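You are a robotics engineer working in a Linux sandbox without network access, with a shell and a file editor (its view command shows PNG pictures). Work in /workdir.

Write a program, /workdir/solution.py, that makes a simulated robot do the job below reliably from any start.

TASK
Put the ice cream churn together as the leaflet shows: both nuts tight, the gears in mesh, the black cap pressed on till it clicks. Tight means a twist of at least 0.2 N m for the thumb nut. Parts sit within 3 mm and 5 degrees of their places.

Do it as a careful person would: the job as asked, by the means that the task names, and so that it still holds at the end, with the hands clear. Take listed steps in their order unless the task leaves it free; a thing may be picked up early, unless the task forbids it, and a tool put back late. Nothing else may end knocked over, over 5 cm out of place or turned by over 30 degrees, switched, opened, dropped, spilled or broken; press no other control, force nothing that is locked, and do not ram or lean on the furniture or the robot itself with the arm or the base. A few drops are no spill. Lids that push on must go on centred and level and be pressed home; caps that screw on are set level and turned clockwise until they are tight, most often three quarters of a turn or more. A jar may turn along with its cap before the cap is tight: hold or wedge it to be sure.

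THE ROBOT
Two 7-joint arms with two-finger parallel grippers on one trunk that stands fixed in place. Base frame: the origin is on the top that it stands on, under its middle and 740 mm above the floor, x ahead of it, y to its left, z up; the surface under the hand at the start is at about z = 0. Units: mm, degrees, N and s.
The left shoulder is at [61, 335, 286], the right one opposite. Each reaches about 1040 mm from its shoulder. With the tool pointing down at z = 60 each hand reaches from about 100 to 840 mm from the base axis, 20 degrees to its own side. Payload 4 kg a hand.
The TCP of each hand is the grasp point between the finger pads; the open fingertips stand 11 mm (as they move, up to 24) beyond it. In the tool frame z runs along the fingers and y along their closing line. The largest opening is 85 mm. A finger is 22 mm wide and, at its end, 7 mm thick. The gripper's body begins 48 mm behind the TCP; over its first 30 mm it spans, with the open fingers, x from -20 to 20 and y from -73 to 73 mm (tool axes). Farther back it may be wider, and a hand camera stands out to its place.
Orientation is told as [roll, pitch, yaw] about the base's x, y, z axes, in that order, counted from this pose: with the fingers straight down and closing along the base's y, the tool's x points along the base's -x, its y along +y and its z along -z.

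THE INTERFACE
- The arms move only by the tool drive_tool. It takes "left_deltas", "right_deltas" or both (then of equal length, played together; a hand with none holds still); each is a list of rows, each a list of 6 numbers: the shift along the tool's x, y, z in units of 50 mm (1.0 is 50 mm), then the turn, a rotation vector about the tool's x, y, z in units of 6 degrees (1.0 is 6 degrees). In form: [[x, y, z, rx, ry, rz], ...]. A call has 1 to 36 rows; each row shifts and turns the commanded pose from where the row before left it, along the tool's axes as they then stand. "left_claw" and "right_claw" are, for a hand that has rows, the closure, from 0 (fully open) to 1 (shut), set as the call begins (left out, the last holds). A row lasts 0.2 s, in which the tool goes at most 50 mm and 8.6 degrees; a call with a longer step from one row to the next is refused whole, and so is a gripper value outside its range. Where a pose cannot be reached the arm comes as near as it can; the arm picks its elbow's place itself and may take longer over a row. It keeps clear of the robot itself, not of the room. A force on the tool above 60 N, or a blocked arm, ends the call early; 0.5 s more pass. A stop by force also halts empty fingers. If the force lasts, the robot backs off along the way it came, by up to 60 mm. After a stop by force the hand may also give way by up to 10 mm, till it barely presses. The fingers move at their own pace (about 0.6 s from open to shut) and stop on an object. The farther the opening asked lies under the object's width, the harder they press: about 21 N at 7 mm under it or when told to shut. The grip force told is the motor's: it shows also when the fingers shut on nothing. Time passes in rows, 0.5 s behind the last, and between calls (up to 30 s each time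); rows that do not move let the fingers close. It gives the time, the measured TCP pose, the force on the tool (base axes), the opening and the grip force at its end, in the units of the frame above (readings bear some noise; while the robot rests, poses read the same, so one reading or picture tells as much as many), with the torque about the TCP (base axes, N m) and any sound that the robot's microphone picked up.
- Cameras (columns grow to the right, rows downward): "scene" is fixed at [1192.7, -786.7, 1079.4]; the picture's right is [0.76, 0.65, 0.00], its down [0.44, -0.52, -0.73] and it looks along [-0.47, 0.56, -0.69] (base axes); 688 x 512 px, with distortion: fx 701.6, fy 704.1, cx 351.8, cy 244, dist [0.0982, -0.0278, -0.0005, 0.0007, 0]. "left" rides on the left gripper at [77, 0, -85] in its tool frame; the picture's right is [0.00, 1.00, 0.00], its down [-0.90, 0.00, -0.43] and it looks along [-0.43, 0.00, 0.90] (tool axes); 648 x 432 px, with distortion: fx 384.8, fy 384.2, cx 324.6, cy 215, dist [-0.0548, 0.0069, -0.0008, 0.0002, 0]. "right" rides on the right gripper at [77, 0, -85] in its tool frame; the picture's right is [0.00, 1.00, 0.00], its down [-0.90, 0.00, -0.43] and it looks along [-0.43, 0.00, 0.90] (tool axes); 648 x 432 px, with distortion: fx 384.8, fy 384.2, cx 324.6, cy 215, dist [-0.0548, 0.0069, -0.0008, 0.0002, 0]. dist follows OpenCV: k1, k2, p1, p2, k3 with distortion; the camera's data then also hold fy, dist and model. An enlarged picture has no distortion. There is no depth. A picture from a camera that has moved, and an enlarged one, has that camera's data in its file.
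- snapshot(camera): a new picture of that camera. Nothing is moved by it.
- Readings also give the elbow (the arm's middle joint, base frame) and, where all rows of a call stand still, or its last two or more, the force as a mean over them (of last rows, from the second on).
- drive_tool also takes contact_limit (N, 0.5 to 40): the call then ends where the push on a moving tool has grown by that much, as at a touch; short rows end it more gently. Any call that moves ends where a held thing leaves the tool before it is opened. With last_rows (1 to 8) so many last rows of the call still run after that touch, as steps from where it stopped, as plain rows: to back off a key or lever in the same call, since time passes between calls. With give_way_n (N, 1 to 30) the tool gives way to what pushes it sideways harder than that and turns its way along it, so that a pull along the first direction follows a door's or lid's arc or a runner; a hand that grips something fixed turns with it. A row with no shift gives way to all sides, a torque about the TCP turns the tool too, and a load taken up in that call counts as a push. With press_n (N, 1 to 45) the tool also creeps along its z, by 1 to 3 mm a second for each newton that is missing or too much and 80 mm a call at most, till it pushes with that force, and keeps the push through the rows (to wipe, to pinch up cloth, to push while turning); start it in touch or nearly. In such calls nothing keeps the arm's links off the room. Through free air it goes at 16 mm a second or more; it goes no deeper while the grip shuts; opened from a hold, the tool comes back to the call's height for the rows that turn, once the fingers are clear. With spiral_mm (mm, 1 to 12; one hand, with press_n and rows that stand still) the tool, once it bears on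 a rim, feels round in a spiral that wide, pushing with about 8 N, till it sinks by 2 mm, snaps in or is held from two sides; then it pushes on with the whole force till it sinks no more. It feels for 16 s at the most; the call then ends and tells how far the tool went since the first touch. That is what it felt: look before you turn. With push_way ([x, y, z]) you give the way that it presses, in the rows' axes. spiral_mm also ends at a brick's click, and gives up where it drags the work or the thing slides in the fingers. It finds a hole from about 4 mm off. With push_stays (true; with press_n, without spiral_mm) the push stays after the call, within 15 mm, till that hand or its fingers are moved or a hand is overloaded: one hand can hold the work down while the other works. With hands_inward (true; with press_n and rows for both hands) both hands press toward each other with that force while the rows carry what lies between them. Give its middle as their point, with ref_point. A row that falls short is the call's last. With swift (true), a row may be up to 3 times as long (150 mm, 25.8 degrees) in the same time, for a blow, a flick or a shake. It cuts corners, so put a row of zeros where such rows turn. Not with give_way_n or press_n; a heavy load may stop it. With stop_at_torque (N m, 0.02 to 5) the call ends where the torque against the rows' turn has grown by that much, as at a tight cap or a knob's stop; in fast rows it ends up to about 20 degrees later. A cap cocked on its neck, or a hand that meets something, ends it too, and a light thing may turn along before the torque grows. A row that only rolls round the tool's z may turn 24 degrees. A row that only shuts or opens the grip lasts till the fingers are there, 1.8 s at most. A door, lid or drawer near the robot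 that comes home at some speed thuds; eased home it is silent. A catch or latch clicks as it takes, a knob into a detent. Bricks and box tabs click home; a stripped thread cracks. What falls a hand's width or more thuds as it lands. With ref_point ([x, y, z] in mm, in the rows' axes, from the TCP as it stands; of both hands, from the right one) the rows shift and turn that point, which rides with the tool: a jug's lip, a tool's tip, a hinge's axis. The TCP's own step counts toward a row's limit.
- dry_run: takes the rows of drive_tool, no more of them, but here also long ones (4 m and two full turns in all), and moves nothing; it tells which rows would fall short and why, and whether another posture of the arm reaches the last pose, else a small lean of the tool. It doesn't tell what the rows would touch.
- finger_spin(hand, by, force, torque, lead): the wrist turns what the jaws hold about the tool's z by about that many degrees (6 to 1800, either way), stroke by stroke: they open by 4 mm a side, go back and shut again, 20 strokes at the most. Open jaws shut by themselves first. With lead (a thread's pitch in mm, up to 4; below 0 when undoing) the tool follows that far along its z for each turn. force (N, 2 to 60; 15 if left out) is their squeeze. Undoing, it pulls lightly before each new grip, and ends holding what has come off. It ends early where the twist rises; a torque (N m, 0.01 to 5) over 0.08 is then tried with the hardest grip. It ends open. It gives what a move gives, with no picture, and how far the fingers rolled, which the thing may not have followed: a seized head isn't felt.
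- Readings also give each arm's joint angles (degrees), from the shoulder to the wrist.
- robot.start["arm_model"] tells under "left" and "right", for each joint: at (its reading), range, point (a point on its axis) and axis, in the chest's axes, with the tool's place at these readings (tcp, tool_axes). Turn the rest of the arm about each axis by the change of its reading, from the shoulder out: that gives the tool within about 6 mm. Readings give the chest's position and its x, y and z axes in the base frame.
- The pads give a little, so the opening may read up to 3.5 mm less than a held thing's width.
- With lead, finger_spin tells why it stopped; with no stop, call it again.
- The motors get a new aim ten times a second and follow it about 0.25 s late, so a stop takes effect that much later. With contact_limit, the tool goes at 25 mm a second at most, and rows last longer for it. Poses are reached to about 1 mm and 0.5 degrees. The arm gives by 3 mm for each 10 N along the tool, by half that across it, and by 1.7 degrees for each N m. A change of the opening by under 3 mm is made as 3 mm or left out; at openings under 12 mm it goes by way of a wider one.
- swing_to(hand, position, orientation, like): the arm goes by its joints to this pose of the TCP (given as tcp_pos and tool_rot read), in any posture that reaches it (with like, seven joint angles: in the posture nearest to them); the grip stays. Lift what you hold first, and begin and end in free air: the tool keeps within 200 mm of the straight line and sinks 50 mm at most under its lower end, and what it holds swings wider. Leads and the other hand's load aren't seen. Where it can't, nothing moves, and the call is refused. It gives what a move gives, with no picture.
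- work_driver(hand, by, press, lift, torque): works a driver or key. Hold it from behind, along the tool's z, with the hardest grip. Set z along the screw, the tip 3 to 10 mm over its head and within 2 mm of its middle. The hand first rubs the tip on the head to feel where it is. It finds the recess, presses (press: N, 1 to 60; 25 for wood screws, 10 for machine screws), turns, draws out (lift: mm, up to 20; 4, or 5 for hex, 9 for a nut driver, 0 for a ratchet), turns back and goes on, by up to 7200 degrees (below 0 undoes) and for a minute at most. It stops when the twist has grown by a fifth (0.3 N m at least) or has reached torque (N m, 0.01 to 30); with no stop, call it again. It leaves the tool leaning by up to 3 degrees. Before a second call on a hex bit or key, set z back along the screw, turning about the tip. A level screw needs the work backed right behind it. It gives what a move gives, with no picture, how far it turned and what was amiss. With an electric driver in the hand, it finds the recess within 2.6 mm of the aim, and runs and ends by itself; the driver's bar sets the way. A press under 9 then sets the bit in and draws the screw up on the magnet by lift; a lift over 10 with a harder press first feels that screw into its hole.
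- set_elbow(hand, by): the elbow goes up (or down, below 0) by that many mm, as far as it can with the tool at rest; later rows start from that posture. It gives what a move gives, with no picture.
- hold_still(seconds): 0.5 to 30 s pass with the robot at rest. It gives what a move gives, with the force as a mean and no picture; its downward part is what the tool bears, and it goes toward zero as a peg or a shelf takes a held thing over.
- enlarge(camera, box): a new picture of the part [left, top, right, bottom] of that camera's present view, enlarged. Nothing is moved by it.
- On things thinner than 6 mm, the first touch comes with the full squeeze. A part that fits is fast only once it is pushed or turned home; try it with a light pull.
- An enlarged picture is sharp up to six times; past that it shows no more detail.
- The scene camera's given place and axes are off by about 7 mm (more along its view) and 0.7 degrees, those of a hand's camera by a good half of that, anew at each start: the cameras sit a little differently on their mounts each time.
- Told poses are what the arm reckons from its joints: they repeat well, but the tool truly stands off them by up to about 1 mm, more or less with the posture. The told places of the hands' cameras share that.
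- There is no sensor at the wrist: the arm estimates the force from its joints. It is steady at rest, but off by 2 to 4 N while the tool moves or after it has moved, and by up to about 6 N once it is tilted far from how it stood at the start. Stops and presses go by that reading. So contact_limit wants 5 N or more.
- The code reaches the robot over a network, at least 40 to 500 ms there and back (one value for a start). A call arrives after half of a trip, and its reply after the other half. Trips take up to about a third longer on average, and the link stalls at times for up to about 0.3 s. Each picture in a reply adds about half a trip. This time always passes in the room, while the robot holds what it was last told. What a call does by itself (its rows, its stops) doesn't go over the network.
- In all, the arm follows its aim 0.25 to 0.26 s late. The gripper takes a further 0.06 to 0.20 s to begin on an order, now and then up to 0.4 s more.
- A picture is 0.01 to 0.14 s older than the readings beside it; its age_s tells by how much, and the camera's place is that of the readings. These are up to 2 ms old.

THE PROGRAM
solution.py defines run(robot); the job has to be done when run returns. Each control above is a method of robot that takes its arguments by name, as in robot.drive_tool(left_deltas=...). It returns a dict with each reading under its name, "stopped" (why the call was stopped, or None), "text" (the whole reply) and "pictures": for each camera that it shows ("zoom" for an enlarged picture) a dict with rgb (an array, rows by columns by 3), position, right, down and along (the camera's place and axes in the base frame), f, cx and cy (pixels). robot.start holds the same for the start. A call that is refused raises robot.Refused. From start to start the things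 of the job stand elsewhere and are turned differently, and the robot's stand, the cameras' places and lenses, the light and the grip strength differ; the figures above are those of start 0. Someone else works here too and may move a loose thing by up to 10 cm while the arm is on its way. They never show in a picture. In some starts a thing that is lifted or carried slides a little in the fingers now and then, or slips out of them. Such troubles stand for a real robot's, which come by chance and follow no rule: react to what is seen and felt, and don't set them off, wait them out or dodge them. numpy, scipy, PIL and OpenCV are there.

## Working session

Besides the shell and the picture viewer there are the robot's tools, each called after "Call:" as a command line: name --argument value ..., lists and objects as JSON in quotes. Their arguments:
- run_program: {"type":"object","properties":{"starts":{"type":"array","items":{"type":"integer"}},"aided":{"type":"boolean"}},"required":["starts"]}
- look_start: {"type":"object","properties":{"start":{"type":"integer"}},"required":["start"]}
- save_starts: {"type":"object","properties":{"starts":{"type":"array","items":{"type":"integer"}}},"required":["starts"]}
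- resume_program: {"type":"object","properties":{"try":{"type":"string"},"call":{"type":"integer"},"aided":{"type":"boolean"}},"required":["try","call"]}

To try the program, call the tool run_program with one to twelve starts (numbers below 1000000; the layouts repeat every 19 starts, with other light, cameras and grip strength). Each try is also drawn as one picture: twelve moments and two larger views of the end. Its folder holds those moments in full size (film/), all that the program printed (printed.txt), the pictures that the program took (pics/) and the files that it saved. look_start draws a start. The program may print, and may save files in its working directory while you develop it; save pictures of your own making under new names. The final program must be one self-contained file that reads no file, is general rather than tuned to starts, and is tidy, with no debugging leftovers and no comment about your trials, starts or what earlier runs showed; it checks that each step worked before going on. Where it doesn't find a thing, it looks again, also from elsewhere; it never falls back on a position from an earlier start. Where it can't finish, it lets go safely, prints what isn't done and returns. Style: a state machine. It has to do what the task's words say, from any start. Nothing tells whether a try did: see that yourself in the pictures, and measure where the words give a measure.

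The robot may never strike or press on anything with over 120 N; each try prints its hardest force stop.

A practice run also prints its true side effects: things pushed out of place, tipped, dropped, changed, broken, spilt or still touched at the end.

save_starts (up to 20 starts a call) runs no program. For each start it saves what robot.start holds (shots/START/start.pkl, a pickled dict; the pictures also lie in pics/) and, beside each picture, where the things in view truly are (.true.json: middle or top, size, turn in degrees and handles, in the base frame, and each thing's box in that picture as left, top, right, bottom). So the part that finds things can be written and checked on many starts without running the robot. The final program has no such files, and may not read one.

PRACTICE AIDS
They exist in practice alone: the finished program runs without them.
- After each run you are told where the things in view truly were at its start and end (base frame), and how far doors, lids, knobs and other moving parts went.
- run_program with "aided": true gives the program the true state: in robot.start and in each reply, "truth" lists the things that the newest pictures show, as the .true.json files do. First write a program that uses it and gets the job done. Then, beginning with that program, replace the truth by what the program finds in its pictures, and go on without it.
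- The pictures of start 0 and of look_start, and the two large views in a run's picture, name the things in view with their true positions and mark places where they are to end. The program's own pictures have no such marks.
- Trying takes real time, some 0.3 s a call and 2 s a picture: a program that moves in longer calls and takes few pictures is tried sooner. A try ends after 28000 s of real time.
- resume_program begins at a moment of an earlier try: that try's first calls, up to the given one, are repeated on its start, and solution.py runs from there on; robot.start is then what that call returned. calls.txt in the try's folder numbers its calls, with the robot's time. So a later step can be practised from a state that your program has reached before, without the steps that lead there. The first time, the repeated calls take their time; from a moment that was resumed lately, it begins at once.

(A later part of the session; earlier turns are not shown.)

```bash
cd /workdir/dev; cat src/d_finder.py; cat src/b_parts.py
```

```text
# ---------------------------------------------------------------- finding things in pictures

TABLE_MIDDLE, TABLE_HALF = np.array([550.0, 0.0]), np.array([450.0, 690.0])


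def off_board(board, points, margin=0):
    """How far points lie beyond the board's edge and a margin round it, seen from above."""
    beyond = np.abs(transform(inverse(board), points)[..., :2] - BOARD_MIDDLE) - BOARD_HALF - margin
    return np.linalg.norm(np.maximum(beyond, 0), axis=-1)


def seeds(spot, views, board, count):
    """Places on the table where the views agree on such a spot, the likeliest first."""
    tint, height, radius = spot
    pitch = max(radius / 3, 3.0)
    places = grid((TABLE_HALF[0], pitch), (TABLE_HALF[1], pitch), (0, 1)) + (*TABLE_MIDDLE, height + BOARD_TOP)
    evidence, weight = np.zeros(len(places)), np.zeros(len(places))
    for view in views:
        size = (int(1.7 * radius * view.focal / (1.1 * view.eye[2] - height)) // 2 * 2 + 1,) * 2
        free, pixels = view.unblocked().astype(np.float32), view.project(places)
        seen = view.inside(pixels)
        columns, rows = pixels[seen].round().astype(int).T
        tinted = free * view.tint(tint)
        around = cv2.blur(tinted, (4 * size[0] + 1,) * 2) / (cv2.blur(free, (4 * size[0] + 1,) * 2) + 0.1)
        evidence[seen] += (cv2.blur(tinted, size) * (1 - around))[rows, columns]
        weight[seen] += cv2.blur(free, size)[rows, columns]
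    scores = evidence / (weight + 0.5)
    if board is not None:
        scores *= 0.4 + 0.6 * np.exp(-(off_board(board, places) / 90) ** 2)
    return peaks(places[scores > 0.08], scores[scores > 0.08], count, 2 * radius)


def best_views(views, place, radius, count=3):
    """The views that show the most of a ball round a place."""
    ball = place + grid((radius, radius / 2), (radius, radius / 2), (0, 1)) * 0.8
    shares = [np.mean(view.inside(view.project(ball)) & ~view.blocked(ball)) / np.linalg.norm(view.eye - place)
              for view in views]
    return [views[index] for index in np.argsort(shares)[::-1][:count] if shares[index] > 0.3 * max(shares)]


def darkness(frame, inner, outer, view):
    """How much darker an opening looks than the rim round it, if it faces the camera."""
    if angle_between(-frame[:3, 2], view.eye - frame[:3, 3]) > 70:
        return 0.0
    bore, rim = (view.brightness(transform(frame, np.pad(np.vstack([circle(r, 40) for r in radii]), ((0, 0), (0, 1)))))
                 for radii in (np.linspace(0, inner, 5)[1:4], np.linspace(inner, outer, 6)[2:5]))
    return float(np.clip(0.8 - bore / (rim + 1), -0.4, 0.4))


class Sighting:
    """A kind at a pose, and how well the views bear it out."""

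    def __init__(self, kind, frame, views, tolerance=0.25):
        self.kind, self.frame = kind, frame
        self.match, self.length = agreement(kind.shape, frame, views, tolerance)
        self.merit = self.length * (1 - 0.6 * (1 - self.match) / max(self.match, 0.05))
        if kind.mouth:
            place, inner, outer = kind.mouth
            self.merit += 10.7 * outer * sum(darkness(frame @ place, inner, outer, view) for view in views)


def likeliest(sightings):
    return max(sightings, key=lambda sighting: sighting.merit)


def reach_for(shape, place, views):
    """The coarsest miss, in mm, from which a fit still finds its way."""
    return max(min(shape.radius / 14, 5.0), 2 * np.median([np.linalg.norm(place - view.eye) / view.focal for view in views]))


def recognise(kind, place, views, spread, lies, levels, board=None):
    """The best sighting of a kind that lies in one of the given ways within spread of a place:
    on one of the levels or, if a board is given, on the table beside that."""
    shape = kind.shape
    views = best_views(views, place, shape.radius) or views[:1]
    reach = reach_for(shape, place, views)
    sideways = grid((spread, reach), (spread, reach), (0, 1))
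    beside = [] if board is None else [sideways[off_board(board, place + sideways, -2) > 0]]
    offsets = np.vstack(beside + [sideways + level * Z for level in levels])
    guesses = []
    for rotation in lies:
        frame = pose((*(place - rotation @ shape.middle)[:2], -(shape.vertices @ rotation[2]).min()), rotation)
        scores, length = scan(shape, frame, views, offsets, reach)
        guesses.append((scores.max() * length ** 0.3, shifted(frame, offsets[scores.argmax()])))
    sightings = []
    for _, frame in sorted(guesses, key=lambda guess: -guess[0])[:3 + len(lies) // 25]:
        frame = fit(shape, frame, views, reach * np.array([1.3, 1, 0.7, 0.5, 0.3]), (10, 10, 4), (8, 8, 10))
        sightings.append(Sighting(kind, frame, views))
    best = likeliest(sightings)
    twins = [fit(shape, twin, views, reach * np.array([1, 0.5, 0.3]), (3, 3, 3), (5, 5, 5)) for twin in kind.twins_of(best.frame)]
    return likeliest([best, *(Sighting(kind, frame, views) for frame in twins)])


def track(kind, frame, views, shift, swivel, spread=0.0, spins=(0,)):
    """A thing's pose anew, near the one known. shift and swivel tell how far the fit may stray;
    it also starts from the best place within spread, for each of the spins."""
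    reach = reach_for(kind.shape, transform(frame, kind.shape.middle), views)
    starts = [frame]
    offsets = grid((spread, reach / 2), (spread, reach / 2), (0, 1))
    for start in (spun(frame, spin) for spin in spins if spread):
        starts.append(shifted(start, offsets[scan(kind.shape, start, views, offsets, reach)[0].argmax()]))
    reaches = np.geomspace(min(reach * 1.3, 3.0), 0.4, 5)
    return likeliest(Sighting(kind, fit(kind.shape, start, views, reaches, shift, swivel), views, 0.35) for start in starts)


def track_held(kind, hold, view):
    """The pose of a part in the fingers. It can slide along the pads, pivot between them and roll if it is round."""
    shape, axes, pinched = kind.shape, view.tool[:3, :3], transform(view.tool, (0, 0, 12))

    def turned(pivot, roll):
        frame = view.tool @ hold
        return pose(pinched, turn(axes[:, 1], pivot) @ turn(frame[:3, 2], roll)) @ shifted(frame, -pinched)

    def settled(frame):
        frame = fit(shape, frame, [view], (2, 1.5, 1, 0.7, 0.5, 0.4), (1.5, 0.5, 0.7), (0.7, 2, 3), axes=axes)
        return Sighting(kind, frame, [view], 0.35)

    def best_of(frames):
        best = likeliest(settled(frame) for frame in frames)
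        return likeliest([best, settled(best.frame)])

    rolls = (0, -4, 4, -8, 8, -14, 14, -20, 20) if kind in (BLOCK, CRANK) else (0,)
    best = best_of(turned(0, roll) for roll in rolls)
    if best.match > 0.52:
        return best
    offsets, guesses = grid((9, 1), (1, 1), (9, 1.5)) @ axes.T, []
    for pivot, roll in itertools.product(range(-92, 93, 4) if kind.body else range(-40, 41, 4), rolls[:1] + rolls[3:]):
        frame = turned(pivot, roll)
        if (transform(frame, shape.middle) - pinched) @ axes[:, 2] > -15:
            scores, length = scan(shape, frame, [view], offsets, 1.2)
            guesses.append((scores.max() * length ** 0.5, shifted(frame, offsets[scores.argmax()])))
    slid = best_of(frame for _, frame in sorted(guesses, key=lambda guess: -guess[0])[:8])
    return slid if slid.match > best.match + 0.05 and slid.length > max(0.6 * best.length, shape.radius) else best


def is_gone(thing, view):
    """Whether a wide view plainly shows that a thing is no longer where it was."""
    outline = view.silhouette(thing.shape, thing.frame)
    visible = outline & view.unblocked()
    if not view.inside(view.project(thing.middle()), 25) or visible.sum() < 0.6 * outline.sum():
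        return False
    if thing.shape.radius < SMALL:
        return view.tint("dark" if thing.kind is CAP else thing.kind.spot.tint)[visible].mean() < 0.1 and (
            agreement(thing.shape, thing.frame, [view], 1.5)[0] < 0.4)
    return track(thing.kind, thing.frame, [view], (2, 2, 1), (1, 1, 2), 7).match < 0.3


def find_board(pail, views):
    """The pail looks the same from both sides; the board's edges tell which way round its frame is."""
    return max((pail, spun(pail, 180)), key=lambda frame: agreement(BOARD.shape, frame, views, 2.0)[0])


def find_leaflet(board, views):
    """The leaflet stands behind the board. It is sought where its face covers paper and no wood; its edges decide."""
    face = transform(LEAFLET_FACE, grid((205, 20.5), (0, 1), (145, 29)) + (0, 0, 152))
    offsets = (grid((240, 8), (100, 8), (0, 1)) + (0, 290, -BOARD_TOP)) @ board[:3, :3].T + board[:3, 3]
    worths = [(view.tint("paper") * ~view.silhouette(BOARD.shape, board) - 2 * view.tint("wood")) * view.unblocked() for view in views]
    guesses = []
    for yaw in yaw_of(board) + np.arange(-24, 25, 4):
        places = offsets[:, None] + face @ turn(Z, yaw).T
        scores = np.zeros(len(offsets))
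        for view, worth in zip(views, worths):
            pixels = view.project(places)
            columns, rows = np.moveaxis(np.clip(pixels, 0, view.size - 1).astype(int), -1, 0)
            scores += (worth[rows, columns] * view.inside(pixels)).sum(1)
        guesses.append((scores.max(), upright(offsets[scores.argmax()], yaw)))
    frames = [frame for _, frame in sorted(guesses, key=lambda guess: -guess[0])[:4]]
    for steps, reaches in ((grid((16, 16), (0, 1), (0, 1)), (12, 8, 4, 2)), (grid((9, 9), (9, 9), (0, 1)), (5, 3, 2))):
        fits = [fit(LEAFLET.shape, frame @ pose(step), views, reaches, (10, 10, 0.1), (0.1, 0.1, 3))
                for frame, step in itertools.product(frames, steps)]
        best = likeliest(Sighting(LEAFLET, frame, views, 1.5) for frame in fits)
        frames = [best.frame]
    return best


# ---------------------------------------------------------------- the gripper and the kit

DOWN = np.diag([-1.0, 1.0, -1.0])
CAMERA_MOUNT = pose((77, 0, -84.7), turn(Y, -25.5) @ turn(Z, 90))
FULL_OPENING = 85.2
BOARD_TOP = 11.0
BOARD_MIDDLE, BOARD_HALF = np.array([0.0, -30.0]), np.array([400.0, 150.0])
SMALL = 40.0  # parts of less than this radius need a close look
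STUD_X, PIN_Y = 88.0, 42.3
PADDLE_HOLDER, PADDLE_LENGTH = (265, 55), 164.6
LEAFLET_FACE = pose((0, -96, 2), turn(X, -30))


def fingertip(opening):
    """How far the fingertips stand beyond the TCP; the linkage moves them out as it shuts."""
    return np.sqrt(57.5 ** 2 - (opening / 2 - 5.7) ** 2) - 33.0


@functools.lru_cache(maxsize=256)
def gripper_boxes(opening):
    """The half of the hand on the tool's +y side as boxes: their frames and half sizes, the finger first."""
    half, tip = opening / 2, fingertip(opening)
    knuckle, heel = np.array([half + 7.5, tip - 44.5]), np.array([half + 25.5, tip - 51.0])
    boxes = []
    for low, high in (((-11, half, tip - 37.4), (11, half + 6.7, tip)),
                      ((-8, half + 6, tip - 42), (8, half + 11.8, tip - 7.5))):
        boxes.append((pose(np.add(low, high) / 2), np.subtract(high, low) / 2))
    for start, end, half_width in ((knuckle, heel, 13.5), (knuckle, (13.2, -77.5), 19.0),
                                   (heel, (np.interp(opening, (0, 45, 85), (55.5, 61.5, 62)),
                                           np.interp(opening, (0, 45, 85), (-63.8, -75, -87.6))), 14.0)):
        along = np.subtract(end, start)
        boxes.append((pose((0, *(start + along / 2)), turn(X, np.degrees(np.arctan2(along[1], along[0])))),
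                      np.array([half_width, np.linalg.norm(along) / 2 + 5.5, 6.5])))
    for low, high in (((-15, 0, -100), (15, 40, -49)), ((-54, 0, -125), (97, 16, -83)), ((-38, 0, -150), (38, 38, -100)),
                      ((30, 0, -170), (69, 47, -132)), ((-48, 0, -360), (48, 48, -150))):
        boxes.append((pose(np.add(low, high) / 2), np.subtract(high, low) / 2))
    return np.array([box[0] for box in boxes]), np.array([box[1] for box in boxes])


@functools.lru_cache(maxsize=256)
def gripper_corners(opening):
    signs = np.array(list(itertools.product((-1, 1), repeat=3)))
    corners = np.vstack([transform(frame, signs * half) for frame, half in zip(*gripper_boxes(opening))])
    return np.vstack([corners, corners * (1, -1, 1)])


def gripper_gap(points, opening, most=30.0):
    """The least distance from the hand to points given in the tool frame; below 0 inside it."""
    points = np.column_stack([points[:, 0], np.abs(points[:, 1]), points[:, 2]])
    points = points[(np.abs(points[:, 0] - 21) < 76 + most) & (points[:, 1] < 75 + most) & (points[:, 2] < 25 + most)]
    least = most
    for frame, half in zip(*gripper_boxes(round(opening))):
        outside = np.abs((points - frame[:3, 3]) @ frame[:3, :3]) - half
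        outside = outside[np.maximum(np.maximum(outside[:, 0], outside[:, 1]), outside[:, 2]) < least]
        if len(outside):
            distances = np.linalg.norm(np.maximum(outside, 0), axis=1) + np.minimum(outside.max(1), 0)
            least = min(least, float(distances.min()))
    return least


@functools.lru_cache(maxsize=64)
def finger_shape(opening):
    """Both fingers, roughly: what they hide from the hand's camera."""
    shape = Shape(6.0)
    frames, halves = gripper_boxes(opening)
    for side, (frame, half) in itertools.product((0, 180), zip(frames[:5], halves[:5] + 0.4)):
        shape.box(-half, half, frame=upright((0, 0, 0), side) @ frame)
    return shape.done()


def pad_shape(opening):
    """Both finger pads, exactly: the mark by which a hand's camera is calibrated."""
    shape, tip = Shape(1.0), fingertip(opening)
    corner = circle(4.8, 24, 0, (6.12, tip - 4.8))[:7]
    outline = [(-10.92, tip - 37.33), (10.92, tip - 37.33), *corner, *corner[::-1] * (-1, 1)]
    for side in (1, -1):
        shape.prism(outline, opening / 2, opening / 2 + 6.64, frame=pose((0, 0, 0), turn(Z, 90 + 90 * side) @ turn(X, 90)))
        seam = side * (opening / 2 + 1.57)
        shape.mark([(10.92, seam, tip - 37.33), (10.92, seam, tip - 4.8)], X, closed=False)
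    return shape.done()


def toothed(count, flank):
    """A gear's outline with a tooth on its x axis; flank lists (radius, half thickness) from root to tip."""
    tooth = np.array([(r, -half) for r, half in flank] + flank[::-1])
    return np.vstack([tooth @ turn(Z, 360 * k / count)[:2, :2].T for k in range(count)])


def pail_shape():
    shape = Shape(2.5).lathe([(0, 0), (85, 0), (85, 105), (78.8, 105), (76.7, 103), (76.7, 10), (46.9, 10),
                              (46.9, 25.8), (44.6, 25.8), (42.6, 24.1), (42.6, 10), (0, 10)], crease=15)
    for yaw in (0, 90, 180, 270):
        shape.box((46.2, -2.9, 10), (76.7, 2.9, 84.5), frame=upright((0, 0, 0), yaw))
    for side in (1, -1):
        shape.box((78.9, -11.8, 60), (98, 11.8, 149.8), frame=upright((0, 0, 0), 90 - 90 * side))
        shape.lathe([(0, 149.8), (3, 149.8), (3, 166.8), (2, 168), (0, 168)], 16, (side * STUD_X, 0))
    return shape.done()


def board_shape():
    """The board under the pail, with the bridge's rests and the paddle's holder, in the pail's frame."""
    shape = Shape(4.0).box((*(BOARD_MIDDLE - BOARD_HALF), -BOARD_TOP), (*(BOARD_MIDDLE + BOARD_HALF), 0))
    for y in (-75, 15):
        shape.box((133, y - 5, 0), (177, y + 5, 10), drawn=False)
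    shape.lathe([(0, 0), (9, 0), (9, 22), (0, 22)], 16, PADDLE_HOLDER).done()
    rim = np.any(np.abs(shape.cloud[:, :2] - BOARD_MIDDLE) > BOARD_HALF - 0.1, axis=1)
    shape.cloud = shape.cloud[(shape.cloud[:, 2] > 1) | rim]
    return shape


def stand_shape():
    """The parts of the robot that stand still: its trunk and the bases of its arms."""
    shape = Shape(6.0)
    for x, y, radius, height in ((-10, 0, 55, 400), (60, 332, 48, 290), (60, -332, 48, 290)):
        shape.lathe([(0, 0), (radius, 0), (radius, height), (0, height)], 12, (x, y))
    return shape.done()


def leaflet_shape():
    shape = Shape(6.0).box((-210, 0, 0), (210, 2, 304), frame=LEAFLET_FACE)
    for x in (-130, 130):
        shape.prism([(-90, 2), (90, 2), (30, 208)], x - 1, x + 1, frame=pose((0, 0, 0), turn(Z, 90) @ turn(X, 90)), drawn=False)
    return shape.box((-210, -94, 0), (210, 96, 2)).done()


def canister_shape():
    return Shape(2.0).lathe([(0, 0), (42, 0), (42, 115), (38.8, 115), (38.8, 5), (11.2, 5), (11.2, 16.5),
                             (7.4, 16.5), (4.3, 13), (4.3, 5), (0, 5)]).done()


def block_shape():
    """A freezer block; its origin lies under the knob and its x axis points away from the canister."""
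    outer = [74.8 * heading(angle)[:2] for angle in np.linspace(-41.3, 41.3, 13)]
    inner = [49.1 * heading(angle)[:2] for angle in np.linspace(39.1, -39.1, 13)]
    shape = Shape(2.0).prism(np.array(outer + inner) - (62, 0), 0, 83, strip=True)
    return shape.lathe([(0, 83), (8.8, 83), (8.8, 103), (7.2, 105), (0, 105)], 24).done()


def paddle_shape():
    shape = Shape(1.2).lathe([(0, 0), (2.5, 0), (4, 2), (4, 144.8), (0, 144.8)], 16)
    shape.prism(circle(2.8 * 2 ** 0.5, 4, 45), 144.8, PADDLE_LENGTH)
    for yaw in (0, 180):
        shape.box((30.5, -2.3, 25), (36.5, 2.3, 95), frame=upright((0, 0, 0), yaw))
        for z in (25, 54.5, 84):
            shape.box((4, -2.3, z), (30.5, 2.3, z + 11), frame=upright((0, 0, 0), yaw))
    return shape.done()


def lid_shape():
    shape = Shape(1.5).lathe([(0, 0), (36, 0), (38, 7), (44, 7), (44, 11), (13, 11), (13, 27), (0, 27)])
    return shape.hole(circle(4.65, 24), 27).done()


def bridge_shape():
    shape = Shape(1.5).box((-102, -14, 0), (102, 14, 10)).box((-13, 14, 0), (13, 56, 10))
    for x, radius in ((-STUD_X, 3.55), (0, 4.8), (STUD_X, 3.55)):
        shape.hole(circle(radius, 20, 0, (x, 0)), 10).hole(circle(radius, 20, 0, (x, 0)), 0, -1)
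    return shape.lathe([(0, 10), (4, 10), (4, 28.2), (2.3, 30), (0, 30)], 20, (0, PIN_Y)).done()


def nut_shape():
    shape = Shape(0.8).prism(circle(13, 12), 5, 15, crease=40).hole(circle(3.3, 12), 15)
    return shape.lathe([(0, 0), (7, 0), (7, 5), (0, 5)], 24).hole(circle(4.4, 24), 0, -1).done()


def gear_shape():
    shape = Shape(0.8).prism(toothed(12, [(9.2, 1.53), (12, 1.23), (14, 0.53)]), 0, 9)
    shape.lathe([(0, 9), (8, 9), (8, 20.5), (7.5, 21), (0, 21)], 24, crease=50)
    return shape.hole(circle(3 * 2 ** 0.5, 4, 45), 21).hole(circle(3 * 2 ** 0.5, 4, 45), 0, -1).done()


def crank_shape():
    shape = Shape(1.5).prism(toothed(30, [(27.3, 1.56), (30, 1.29), (32, 0.55)]), 0, 9)
    shape.hole(circle(4.2, 24), 9).hole(circle(4.2, 24), 0, -1)
    return shape.lathe([(0, 9), (6, 9), (6, 36.8), (4, 40), (0, 40)], 20, (20, 0)).done()


def cap_shape():
    shape = Shape(0.6).lathe([(0, 0), (7.5, 0), (7.5, 14), (4, 17), (0, 17)], 32)
    return shape.hole(circle(4.2, 24), 0, -1).done()


class Pinch:
    """A stretch of a part, from z = low to high, that is this wide along each of the closing yaws.
    The pads have to cover so much of it, and the tool may lean so far from the part's axis."""

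    def __init__(self, width, low, high, yaws, centre=(0, 0), radius=0.0, cost=0.0, cover=3.5, slant=180):
        self.width, self.low, self.high, self.cost, self.cover, self.slant = width, low, high, cost, cover, slant
        self.frames = np.array([upright((*centre, 0), yaw - 90) @ upright((0, radius, (low + high) / 2), flip)
                                for yaw in yaws for flip in ((0, 180) if radius else (0,))])

    def grips(self):
        """The tool's poses in the part's frame, and for each: width, slant from the part's axis,
        how far the pads sit to the side, and a cost that grows as the pads cover less of the stretch."""
        length = self.high - self.low
        stretch, tools, notes = np.linspace(-length, length, 25) / 2, [], []
        for slant in range(max(-self.slant, -165), self.slant + 1, 15):
            rotation = turn(Y, slant) @ DOWN
            for reach, side in itertools.product((-2, 0, 2, 4, 6, 9, 12), (-8, -5, -2.5, 0, 2.5, 5, 8)):
                depth, across = reach - stretch * rotation[2, 2], np.abs(stretch * rotation[2, 0] - side)
                cover = np.count_nonzero((depth > 0.4) & (across < 10.6) & (across - depth < 8.3)) / 25 * length
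                if cover >= self.cover:
                    cost = 4 * max(1 - cover / min(length, 16), 0) + 0.12 * abs(side) + 0.15 * max(4 - reach, 0)
                    tools.append(pose(rotation @ (side, 0, reach - fingertip(self.width)), rotation))
                    notes.append((self.width, abs(slant), abs(side), self.cost + cost))
        return (self.frames[:, None] @ np.array(tools)).reshape(-1, 4, 4), np.tile(notes, (len(self.frames), 1))


def lies(tilts, spins=(0,), step=20):
    """Rotations that tip a part's axis by each tilt toward every side, for each spin about that axis."""
    rotations = []
    for tilt in tilts:
        sides = max(round(360 * np.sin(np.radians(tilt)) / step), 1)
        rotations += [turn(heading(side), tilt) @ turn(Z, spin) for side in np.arange(sides) * 360 / sides for spin in spins]
    return rotations


def spins_of(angles):
    return [upright((0, 0, 0), angle) for angle in angles]


def fallen(spins, tilts=(90, 70, 50, 30)):
    """Rotations that lay a part on its side or lean it on something, with each spin about its axis, pointing every way."""
    return [turn(Z, yaw) @ turn(X, tilt) @ turn(Z, spin) for tilt in tilts for yaw in range(0, 360, 15) for spin in spins]


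def end_for_end(length):
    return pose((0, 0, length), turn(X, 180))


# The patch by which a part is first made out in a picture.
Spot = collections.namedtuple("Spot", "tint height radius")


class Kind:
    """What a part is, how it may lie and be held, and where it goes. Heights count from the pail's foot."""

    def __init__(self, name, shape, spot=None, usual=(), unusual=(), pinches=(), seat=0, entry=0, slant=30, rests=(0,),
                 push=8.0, wiggle=0.0, slack=2.0, play=lies((0,)), plain=0.42, twins=(), body=0, fallen_spot=None, mouth=None):
        self.name, self.shape, self.pinches = name, shape, pinches
        self.spot, self.fallen_spot = spot, fallen_spot or spot
        self.usual, self.unusual = usual, unusual  # the ways in which it may lie
        self.seat, self.entry = seat, entry  # its foot when home, and when it first meets what takes it
        self.slant = slant  # how far the tool may lean from its axis while it is put in
        self.rests = rests  # tilts at which it may be set down to be taken anew
        self.push, self.wiggle = push, wiggle  # the force that seats it, and a turn to try where it catches
        self.slack = slack  # how far over its seat it may rest before it is pressed or screwed home
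        self.hover = entry - seat + 15  # how far over its seat it is carried
        self.play = play  # turns about its foot that it may have taken on its seat
        self.plain = plain  # the share of its edges that a picture must bear out there
        self.twins = twins  # poses, in its own frame, in which it looks nearly the same
        self.body = body  # of a tall part, the length that looks alike from both ends
        self.mouth = mouth  # a dark opening: its frame, with z pointing inward, and its inner and outer radius

    def has_toppled(self, frame):
        return self.body > 0 and tilt_of(frame) > 40

    def twins_of(self, frame):
        return [frame @ twin for twin in [*self.twins, *[end_for_end(self.body)] * self.has_toppled(frame)]]

    def grips(self):
        tools, notes = zip(*(pinch.grips() for pinch in self.pinches))
        return np.concatenate(tools), *np.concatenate(notes).T

    def can_pinch(self, grip, width):
        """Whether the fingers of this grip meet nothing else of the part."""
        points, margin = transform(inverse(grip), self.shape.cloud), 2.0 if self.shape.radius > SMALL and width < 80 else 0.4
        return all(gripper_gap(points + (0, 0, back), min(width + extra, 85), 3) > least
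                   for extra, back, least in ((3, 0, 0.4), (9, 0, margin), (9, 15, margin)))


ROUND = range(0, 360, 15)
ANY_TILT = range(0, 181, 20)
CANISTER = Kind("canister", canister_shape(), Spot("dark", 105, 24), lies((0, 12), step=10), fallen((0,)),
                [Pinch(5, 91, 115, range(0, 360, 20), radius=39.6, cover=12, slant=30),
                 *(Pinch(84, low, low + 30, ROUND, cost=7.0, cover=12, slant=90) for low in (45, 82))], seat=10, entry=105,
                body=115, fallen_spot=Spot("grey", 42, 45), mouth=(end_for_end(115), 38.8, 42))
BLOCK = Kind("freezer block", block_shape(), Spot("blue", 55, 22), lies((0,), ROUND), fallen((0, 90, 180, 270)),
             [Pinch(17.6, 84, 103, (90, 270), (-4, 0), cover=12, slant=30), Pinch(17.6, 84, 103, ROUND, cost=3.0, cover=12)],
             seat=10, entry=125, slant=45, wiggle=1.5, plain=0.36, body=83, fallen_spot=Spot("blue", 22, 36))
PADDLE = Kind("paddle", paddle_shape(), Spot("cream", 65, 20), lies((0,), range(0, 180, 15)),
              fallen((0,)) + fallen((60, 90, 120), (100, 75)),
              [Pinch(5.6, 145, 165, (0, 180)), Pinch(5.6, 145, 165, (90, 270), cost=2.5),
               Pinch(8, 122, 144, range(0, 360, 30), cost=3.0)], seat=15, entry=125, slant=60, rests=(),
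              play=lies((0, 1.5, 3), step=2), plain=0.3, body=120, fallen_spot=Spot("edges", 8, 35))
LID = Kind("lid", lid_shape(), Spot("white", 10, 35), lies((0, 12), step=10), lies((150, 180)),
           [Pinch(26, 11, 27, ROUND)], seat=118, entry=180, push=15.0, slack=4.0)
BRIDGE = Kind("bridge", bridge_shape(), Spot("red", 15, 28), lies((0,), range(0, 360, 6)), fallen((90, 180, 270), (90,)),
              [Pinch(70, 0, 10, (90, 270), (0, 21)), *(Pinch(28, 0, 10, (90, 270), (x, 0), cost=1.5) for x in (-30, 30))],
              seat=150, entry=180, play=lies((0,), (0, -4, 4)))
NUT = Kind("thumb nut", nut_shape(), Spot("brass", 9, 11), lies(ANY_TILT), (),
           [Pinch(25.1, 5, 15, range(15, 360, 30))], seat=160, entry=168, slant=0, rests=(0, 90, 100), slack=7.0,
           play=lies((0,), (0, 10, 20)), twins=spins_of((10, 20)))
GEAR = Kind("small gear", gear_shape(), Spot("brass", 9, 11), lies(ANY_TILT, (0, 15)), (),
            [Pinch(16, 9, 21, ROUND), Pinch(27.3, 0, 9, range(15, 360, 30), cost=1.0)],
            seat=160, entry=180, slant=15, rests=(0, 15, 30, 115), wiggle=6.0, twins=spins_of((30, 60)))
CRANK = Kind("crank gear", crank_shape(), Spot("grey", 6, 26), lies((0, 16), range(0, 360, 20)),
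             lies((140,), range(0, 360, 30)),
             [Pinch(63.8, 0, 9, range(6, 360, 12)), Pinch(12, 17, 37, ROUND, (20, 0), cost=1.5)],
             seat=160, entry=180, slant=15, wiggle=2.0, twins=spins_of(range(12, 360, 12)))
CAP = Kind("black cap", cap_shape(), Spot("black", 8, 7), lies((0, 20, 45, 70, 90, 110, 135, 160, 180)), (),
           [Pinch(15, 0, 14, ROUND)], seat=170, entry=180, slant=0, rests=(0, 90), push=25.0, slack=8.5,
           twins=[end_for_end(14), end_for_end(17)], mouth=(np.eye(4), 4.2, 7.5))
LEAFLET_ORDER = [CANISTER, BLOCK, BLOCK, BLOCK, BLOCK, PADDLE, LID, BRIDGE, NUT, NUT, GEAR, CRANK, CAP]
PAIL = Kind("pail", pail_shape(), Spot("green", 65, 70), lies((0,), range(0, 180, 8)), twins=spins_of((-8, -4, 4, 8)))
BOARD = Kind("board", board_shape())
STAND = Kind("stand", stand_shape())
LEAFLET = Kind("leaflet", leaflet_shape())


class Thing:
    """One thing in the room; its frame is None while its place is unknown."""

    def __init__(self, kind, frame=None):
        self.kind, self.shape, self.frame = kind, kind.shape, frame
        self.home = False
        self.felt_at = None  # the seat on which it was felt to go home, till it is taken again

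    def middle(self):
        return transform(self.frame, self.shape.middle)
```

```bash
cd /workdir/dev; cat src/f_room.py
```

```text
# ---------------------------------------------------------------- planning round what is known to stand in the room

SAFE_GAP = 22.0
TALLEST_LOOSE = 135.0
STAND_OFF, LIFT = 45.0, 35.0


def backed(tool, distance):
    return tool @ pose((0, 0, -distance))


def raised(frame, height):
    return shifted(frame, (0, 0, height))


def crowding(clearance):
    return 6.0 / max(clearance, 0.5)


class Plan:
    """A hand takes a thing by a grip (the tool in the thing's frame) and brings it to a goal."""

    def __init__(self, hand, thing, grip, width, opening, goal, final):
        self.hand, self.thing, self.grip, self.width, self.opening = hand, thing, grip, width, opening
        self.origin, self.goal, self.final = thing.frame, goal, final
        self.hold = inverse(grip)  # the hold for which the goal was chosen
        self.failures = 0

    def lift(self):
        """How far the thing is lifted at first; a toppled one needs room to swing down between the pads."""
        return LIFT + 1.4 * self.thing.shape.radius * self.thing.kind.has_toppled(self.origin)

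    def hover(self):
        """The thing's pose over the goal."""
        return raised(self.goal, self.thing.kind.hover if self.final else LIFT)

    def shun(self):
        """Makes grips like this one dearer from now on."""
        self.hand.shunned.append(self.origin @ self.grip)


class Room:
    """The ground and the given things, as obstacles."""

    def __init__(self, things, board):
        self.things = [thing for thing in things if thing.frame is not None]
        self.board = board
        self.cloud = np.vstack([(0, 0, -1000), *(transform(thing.frame, thing.shape.cloud) for thing in self.things)])
        self.tree = cKDTree(self.cloud)
        self._patches = {}

    def heights(self, points):
        """How far points are above the board or, beside it, above the table."""
        if self.board is None:
            return points[..., 2]
        local = transform(inverse(self.board), points)
        return points[..., 2] - BOARD_TOP * np.all(np.abs(local[..., :2] - BOARD_MIDDLE) < BOARD_HALF, axis=-1)

    def bears(self, shape, frame):
        """Whether a part in this pose would rest on the ground or on some thing."""
        points = transform(frame, shape.cloud)
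        return self.heights(points).min() < 13 or self.tree.query(points)[0].min() < 4

    def ground_gap(self, tools, opening):
        corners = gripper_corners(round(opening))
        return self.heights(corners @ np.swapaxes(tools[..., :3, :3], -1, -2) + tools[..., None, :3, 3]).min(-1)

    def hand_gap(self, hand, tool, opening, most=SAFE_GAP + 3):
        """How near the hand and the forearm come to any thing."""
        cell = tuple(np.round(tool[:3, 3] / 40))
        if cell not in self._patches:
            near = np.linalg.norm(self.cloud - np.multiply(cell, 40), axis=1) < 245
            self._patches[cell] = self.cloud[near & (self.cloud[:, 2] > cell[2] * 40 - 90)].astype(np.float32)
        wrist = backed(tool, WRIST)[:3, 3]
        arm = np.vstack([np.linspace(backed(tool, 150)[:3, 3], wrist, 5), np.linspace(wrist, hand.posture(tool)[3], 7)])
        most = min(most, self.tree.query(arm, distance_upper_bound=55 + most)[0].min() - 55)
        return gripper_gap(transform(inverse(tool), self._patches[cell]), opening, most)

    def free_gap(self, hand, tool, opening, cargo=NO_CARGO):
        """How near the hand or its cargo comes to any thing or to the ground."""
        points = transform(tool, cargo)
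        return min(self.hand_gap(hand, tool, opening), self.ground_gap(tool, opening), self.heights(points).min(initial=30),
                   self.tree.query(points, distance_upper_bound=30)[0].min(initial=30))

    def route(self, hand, start, goal, opening, cargo=NO_CARGO):
        """A clear path for the tool: straight if it may be, else up, across and down. None if there is none."""
        first, last = attitude(start), attitude(goal)
        ends = [self.free_gap(hand, end, opening, cargo) for end in (start, goal)]
        hanging = np.vstack([cargo, (0, 0, fingertip(opening))])
        turns = sorted((wrap(last[3] - first[3]) + whole for whole in (0, 360, -360)), key=abs)
        for level, yaw in itertools.product((0, *range(120, 440, 25)), turns):
            last[3] = first[3] + yaw
            up, down = (self._column(hand, end, level) for end in (start, goal))
            low, high = up[-1][:3, 3], down[-1][:3, 3]
            count = int(max(np.linalg.norm(high - low) / 25, np.abs(last - first).max() / 12)) + 2
            crossing = [tool_at(low + (high - low) * s, first + (last - first) * s) for s in np.linspace(0, 1, count)]
            if level:
                crossing[1:-1] = [self._within_reach(hand, tool) for tool in crossing[1:-1]]
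            path = [*up, *crossing[1:-1], *down[::-1]]
            far = [tool for tool in crossing if min(level_gap(tool, start), level_gap(tool, goal)) > 60]
            if not self._playable(hand, path) or any(transform(tool, hanging)[:, 2].min() < TALLEST_LOOSE for tool in far):
                continue
            checks = [(tool, min(SAFE_GAP, ends[0] - 2 + 0.3 * gap(tool, start), ends[1] - 2 + 0.3 * gap(tool, goal)))
                      for tool in crossing]
            checks += [(tool, min(end, 8) - 2) for column, end in zip((up, down), ends) for tool in column[1:]]
            if all(self.free_gap(hand, tool, opening, cargo) >= need for tool, need in checks[::3] + checks[1::3] + checks[2::3]):
                return path[1:]
        return None

    def _column(self, hand, tool, level):
        """Poses from the tool's up to a level: straight up as far as the arm reaches."""
        rise, span = max(level - tool[2, 3], 0), hand.posture(tool)[0]
        heights = np.linspace(0, rise, int(np.ceil(rise / 25)) + 1)[1:]
        return [tool, *(self._within_reach(hand, raised(tool, height), max(span, 715)) for height in heights)]

    @staticmethod
    def _within_reach(hand, tool, span=715):
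        reach = backed(tool, WRIST)[:3, 3] - hand.shoulder
        flat = np.linalg.norm(reach[:2])
        allowed = np.sqrt(np.clip(flat ** 2, 300 ** 2 - reach[2] ** 2, max(span ** 2 - reach[2] ** 2, 0)))
        return shifted(tool, reach * (1, 1, 0) * (allowed / flat - 1))

    @staticmethod
    def _playable(hand, path):
        span, bend, roll, _ = hand.posture(np.array(path))
        roll = np.unwrap(np.append(hand.roll if path[0] is hand.tool else roll[0], roll), period=360)[1:]
        return (span.max() < max(728, span[0] + 1) and bend.max() < max(114, bend[0] + 1) and bend.min() > min(10, bend[0] - 1)
                and np.abs(roll).max() < max(170, abs(roll[0]) + 5) and abs(roll[-1]) < 175)

    def nearby(self, hand):
        """The present pose of the tool and those round it to which the way is clear, the near ones first."""
        tools, cargo = [hand.tool], hand.cargo()
        for distance, lift, angle in itertools.product((35, 70, 105), (5, 40), range(0, 360, 45)):
            tool = shifted(hand.tool, distance * heading(angle) + lift * Z)
            if np.isfinite(hand.strain(tool)) and all(self.free_gap(hand, blend(hand.tool, tool, share), hand.width, cargo) > 8
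                                                      for share in np.linspace(0, 1, distance // 17 + 1)[1:]):
                tools.append(tool)
        return tools

    def in_sight(self, eye, target, radius):
        """Whether no thing stands between an eye and a ball round the target."""
        length = np.linalg.norm(eye - target)
        steps = np.arange(radius + 6, length, 8.0)
        distances = self.tree.query(target + np.outer(steps, unit(eye - target)), distance_upper_bound=30)[0]
        return bool(np.all(distances > np.minimum(radius * 0.7, 20) * (1 - steps / length) + 2))

    def viewpoints(self, hand, target, radius, unlike=()):
        """Poses of the tool, best first, from which the camera sees the target along a way unlike the given ones."""
        outward = unit((target - hand.shoulder) * (1, 1, 0))
        yaw = attitude(hand.tool)[3]
        tools, sights = [], []
        for lean, turned in itertools.product((0, 20, 40, -15), range(0, 360, 30)):
            rotation = tool_at(target, np.append(np.cross(outward, Z) * lean, yaw + turned))[:3, :3]
            for ahead, aside, distance in itertools.product((0.1, 0.4), (-0.4, 0, 0.4), (250, 310, 390)):
                sights.append(rotation @ unit((-ahead, aside, 1)))
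                tools.append(pose(target - sights[-1] * (distance + radius) - rotation @ CAMERA_MOUNT[:3, 3], rotation))
        tools, sights = np.array(tools), np.array(sights)
        costs = (2 * hand.strain(tools) + np.abs(hand.posture(tools)[2] - hand.roll) / 90 + 3 * (1 + tools[:, 2, 2])
                 + np.linalg.norm(tools[:, :3, 3] - hand.tool[:3, 3], axis=1) / 250
                 + np.linalg.norm(tools[:, :3, 3] - target, axis=1) / 100 + 20 * (sights[:, 2] + np.cos(0.4)) ** 2)
        for way in unlike:
            costs += np.maximum(35 - np.degrees(np.arccos(np.clip(sights @ unit(way), -1, 1))), 0) / 4
        costs[tools[:, 2, 3] < 220] = np.inf
        hidden_ones = []
        for tool in tools[np.argsort(costs)[:min(np.isfinite(costs).sum(), 150)]]:
            if self.hand_gap(hand, tool, FULL_OPENING) > SAFE_GAP:
                if self.in_sight(transform(tool, CAMERA_MOUNT[:3, 3]), target, radius):
                    yield tool
                else:
                    hidden_ones.append(tool)
        yield from hidden_ones[:3]

    def free_spots(self, hands, radius, count=3):
        """Open places on the board, handy for all these hands, to set a part down."""
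        spots = transform(self.board, grid((360, 20), (110, 20), (0, 1)) + (*BOARD_MIDDLE, 0))
        spots[:, 2] = BOARD_TOP
        low = self.tree.query(spots + (0, 0, 15))[0]
        high = self.tree.query(spots + (0, 0, 110))[0]
        distances = np.array([np.linalg.norm((spots - hand.shoulder)[:, :2], axis=1) for hand in hands])
        scores = (np.minimum(low - radius, 60) + np.minimum(high, 170) / 2
                  - np.abs(distances - 520).max(0) / 4 - np.maximum(distances.max(0) - 640, 0))
        return peaks(spots, np.where(low > min(radius, 0.4 * radius + 20) + 12, scores, -np.inf), count, 70)

    def _picks(self, hand, thing, final):
        """Grips that this hand can reach without touching the ground, the cheapest first."""
        grips, widths, slants, sides, costs = thing.kind.grips()
        tools = thing.frame @ grips
        keep = tools[:, 2, 2] < (-0.2 if thing.kind.has_toppled(thing.frame) else -0.45)
        if final:
            keep &= (slants <= thing.kind.slant) & ((sides == 0) | (thing.kind.slant > 0))
            costs = costs + slants / 20
        grips, widths, costs, tools = grips[keep], widths[keep], costs[keep], tools[keep]
        costs = costs + hand.strain(tools) + hand.strain(backed(tools, STAND_OFF)) + 3 * (1 + tools[:, 2, 2])
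        costs += np.abs(hand.posture(tools)[2] - hand.roll) / 400
        toward_camera = np.einsum("ni,ni->n", thing.shape.middle - grips[:, :3, 3], grips[:, :3, 0])
        costs += np.maximum(-25 - toward_camera, 0) / 12
        settle = self.heights(transform(thing.frame, thing.shape.cloud)).min()
        for width in np.unique(widths):
            rows = np.flatnonzero((widths == width) & np.isfinite(costs))
            above = self.ground_gap(tools[rows], width) - (settle if settle < 3 else 0)
            costs[rows] += np.where(above > 0.6, np.maximum(2.5 - above, 0) * 0.6, np.inf)
        order = np.argsort(costs)[:np.isfinite(costs).sum()]
        return zip(costs[order], grips[order], widths[order])

    def _headroom(self, shape, frames):
        """For poses of a part on its side: the room, up to 80 mm, for a hand that leans toward its top."""
        axes = frames[:, None, :3, 2]
        tops = frames[:, None, :3, 3] + axes * shape.vertices[:, 2].max()
        places = tops + (axes + Z) * np.array([60, 110, 160])[:, None]
        return np.minimum(self.tree.query(places, distance_upper_bound=80)[0].min(1), 80)

    def rests(self, hand, thing, grip, width, spots):
        """Poses on the board in which the thing is easier to take than now, with their costs."""
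        closing, goals, costs = grip[:3, 1], [], []
        rests = [(turn(closing, sign * tilt), 4.0 if tilt > 45 else 0.0, 0.03 * (tilt % 90))
                 for tilt in thing.kind.rests for sign in (1, -1)[:1 + (tilt > 0)]
                 if tilt < 45 or tilt < tilt_of(thing.frame) - 30]
        lie, axis = thing.frame[:3, :3], thing.frame[:3, 2]
        if tilt_of(thing.frame) > 40:
            rests.append((turn_onto(axis, axis * (1, 1, 0)) @ lie if thing.kind.body else lie, 12.0, 0.0))
        for rotation, unfinished, wobble in rests:
            if (rotation @ grip[:3, :3])[2, 2] > -0.45:
                continue
            foot = (thing.shape.vertices @ rotation[2]).min()
            drop = max(1.2 - (transform(grip, gripper_corners(round(width))) @ rotation[2]).min() + foot, 0)
            if drop > 3:
                continue
            middle = rotation @ thing.shape.middle
            lying = pose((-middle[0], -middle[1], drop - foot), rotation)
            for rank, spot in enumerate(spots):
                placed = np.array([upright(spot, yaw) @ lying for yaw in range(0, 360, 30)])
                away = np.maximum(placed[:, :3, 2] @ unit((spot - hand.shoulder) * (1, 1, 0)), 0)
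                cramped = 1 - self._headroom(thing.shape, placed) / 80 if unfinished else 0
                goals.append(placed)
                costs.append(unfinished + wobble + 0.6 * drop + 0.3 * rank + 8 * away + 12 * cramped
                             + 3 * (1 + (rotation @ grip[:3, :3])[2, 2]))
        return (np.concatenate(goals), np.concatenate(costs)) if goals else (np.zeros((0, 4, 4)), np.zeros(0))

    def best_goal(self, hand, kind, grip, width, goals, costs, final, most=np.inf, roll=None):
        """Of the goals for a held part, the cheapest at which there is room to let go of it: (cost, goal) or None."""
        tools = goals @ grip
        above = tools.copy()
        above[:, 2, 3] += kind.hover if final else LIFT
        costs = costs + hand.strain(tools) + hand.strain(above)
        costs += np.abs(hand.posture(tools)[2] - (hand.roll if roll is None else roll)) / 400
        best = None
        for index in np.argsort(costs)[:12]:
            if costs[index] >= most:
                break
            clearance = self.hand_gap(hand, tools[index], min(width + 6, FULL_OPENING), 12)
            if not final:
                points = transform(goals[index], kind.shape.sparse)
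                clearance = min(clearance, self.tree.query(points, distance_upper_bound=18)[0].min() - 6)
            if clearance > 1.0 and costs[index] + crowding(clearance) - crowding(12) < most:
                most = costs[index] + crowding(clearance) - crowding(12)
                best = most, goals[index]
        return best

    def plan(self, hand, thing, seats, least=np.inf, taker=None):
        """The best way for a hand to bring a thing to one of the seats or, given a taker, to a pose on the board
        that is easier for that hand. Returns (cost, plan), or None if there is no way that costs less than least."""
        final = taker is None
        spots = [] if final else self.free_spots((hand, taker), thing.shape.radius)
        patience = (600 if least > 6 else 60) if final else 5000
        best = None
        for count, (cost, grip, width) in enumerate(self._picks(hand, thing, final)):
            if cost >= least or count > patience:
                break
            tool = thing.frame @ grip
            goals, costs = (seats, np.zeros(len(seats))) if final else self.rests(hand, thing, grip, width, spots)
            if not len(goals) or cost + costs.min() >= least:
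                continue
            for spare in (22, 14, 8):
                opening = min(width + spare, FULL_OPENING)
                clearance = self.hand_gap(hand, tool, opening, 12)
                if clearance > 4:
                    break
            cost += crowding(clearance) - crowding(12) + (22 - spare) / 20
            if clearance < 1.0 or cost + costs.min() >= least or self.ground_gap(tool, opening) < -2:
                continue
            found = self.best_goal(hand, thing.kind, grip, width, goals, costs, final, least - cost, hand.posture(tool)[2])
            if found and thing.kind.can_pinch(grip, width) and all(
                    self.hand_gap(hand, backed(tool, back), opening, 3) > 1 for back in (20, 45)):
                least = cost + found[0]
                best = least, Plan(hand, thing, grip, width, opening, found[1], final)
                patience = min(patience, count + (40 if final else 1500))
        return best

    def drags(self, hand, thing):
        """Strokes by which the shut fingertips, set on a thing, draw it into the open: (merit, first pose, last pose)."""
        cloud = transform(thing.frame, thing.shape.cloud)
        hand_place = thing.middle() + thing.frame[:3, 2] * (thing.shape.radius + 70) + 90 * Z
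        for way, length in itertools.product(map(heading, range(0, 360, 30)), (60, 110)):
            gaps = [self.tree.query(cloud + way * step)[0].min() for step in range(0, length + 1, 10)]
            if min(gaps) < min(gaps[0], 6) - 2 or gaps[-1] < 6:
                continue
            room = min(gaps[-1], 30) + min(self.tree.query(hand_place + way * length)[0], 120) / 2
            for ahead, lean, yaw in itertools.product((0, 0.3), (0, 20), range(0, 360, 45)):
                spot = thing.middle() + way * ahead * thing.shape.radius
                spot[2] = cloud[np.linalg.norm((cloud - spot)[:, :2], axis=1) < 9, 2].max(initial=0)
                first = backed(tool_at(spot, np.append(np.cross(Z, way) * lean, yaw)), fingertip(0))
                stroke = np.array([shifted(first, way * step) for step in np.linspace(0, length, 5)])
                merit = room - 10 * hand.strain(stroke).max() - 20 * ahead - lean / 4
                if merit > -np.inf and self.heights(spot) > 3 and all(self.hand_gap(hand, tool, 0) > 6 for tool in stroke):
                    yield merit, stroke[0], stroke[-1]


class Coverage:
    """How much each place on the table is still worth a look, and from where to look next."""

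    def __init__(self):
        self.places = grid((TABLE_HALF[0], 30), (TABLE_HALF[1], 30), (0, 1)) + (*TABLE_MIDDLE, 25)
        self.unseen = np.ones(len(self.places))
        self.used = set()

    def best_view(self, hands, active, board, near=None):
        """The hand and the pose of its tool, high over everything, that shows the most that is worth seeing."""
        if board is None:
            outside = np.linalg.norm(np.maximum(np.abs(self.places[:, :2] - (500, 0)) - 200, 0), axis=1)
        else:
            outside = off_board(board, self.places, 40)
        worth = self.unseen * (0.03 + np.exp(-outside / 50))
        if near is not None:
            worth *= 0.1 + np.exp(-(np.linalg.norm((self.places - near)[:, :2], axis=1) / 200) ** 2)
        options = []
        for hand, x, y, yaw in itertools.product(hands, (300, 420, 540, 640), (-100, 60, 220, 380, 540), range(0, 360, 45)):
            tool = tool_at((x, hand.sign * y, 380), np.array([0, 0, 0, yaw]))
            if (hand.side, x, y, yaw) not in self.used and np.isfinite(hand.strain(tool)):
                gain = worth @ self._quality(hand.camera(tool))
                options.append((gain * (1 if hand is active else 0.6), (hand.side, x, y, yaw), hand, tool))
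        _, key, hand, tool = max(options, key=lambda option: option[0])
        self.used.add(key)
        return hand, tool

    def _quality(self, camera):
        """How well each place shows, with the shut fingers at the bottom of the picture."""
        pixels = camera.project(self.places)
        behind_fingers = pixels[:, 1] - 250 > 1.2 * np.maximum(np.abs(pixels[:, 0] - 324) - 45, 0)
        steepness = (camera.eye[2] - self.places[:, 2]) / np.linalg.norm(camera.eye - self.places, axis=1)
        return (camera.inside(pixels, 25) & ~behind_fingers) * steepness ** 2

    def note(self, view):
        hidden_places = view.blocked(self.places)
        self.unseen *= 1 - self._quality(view) * np.where(hidden_places, 0.3, 0.9)
```

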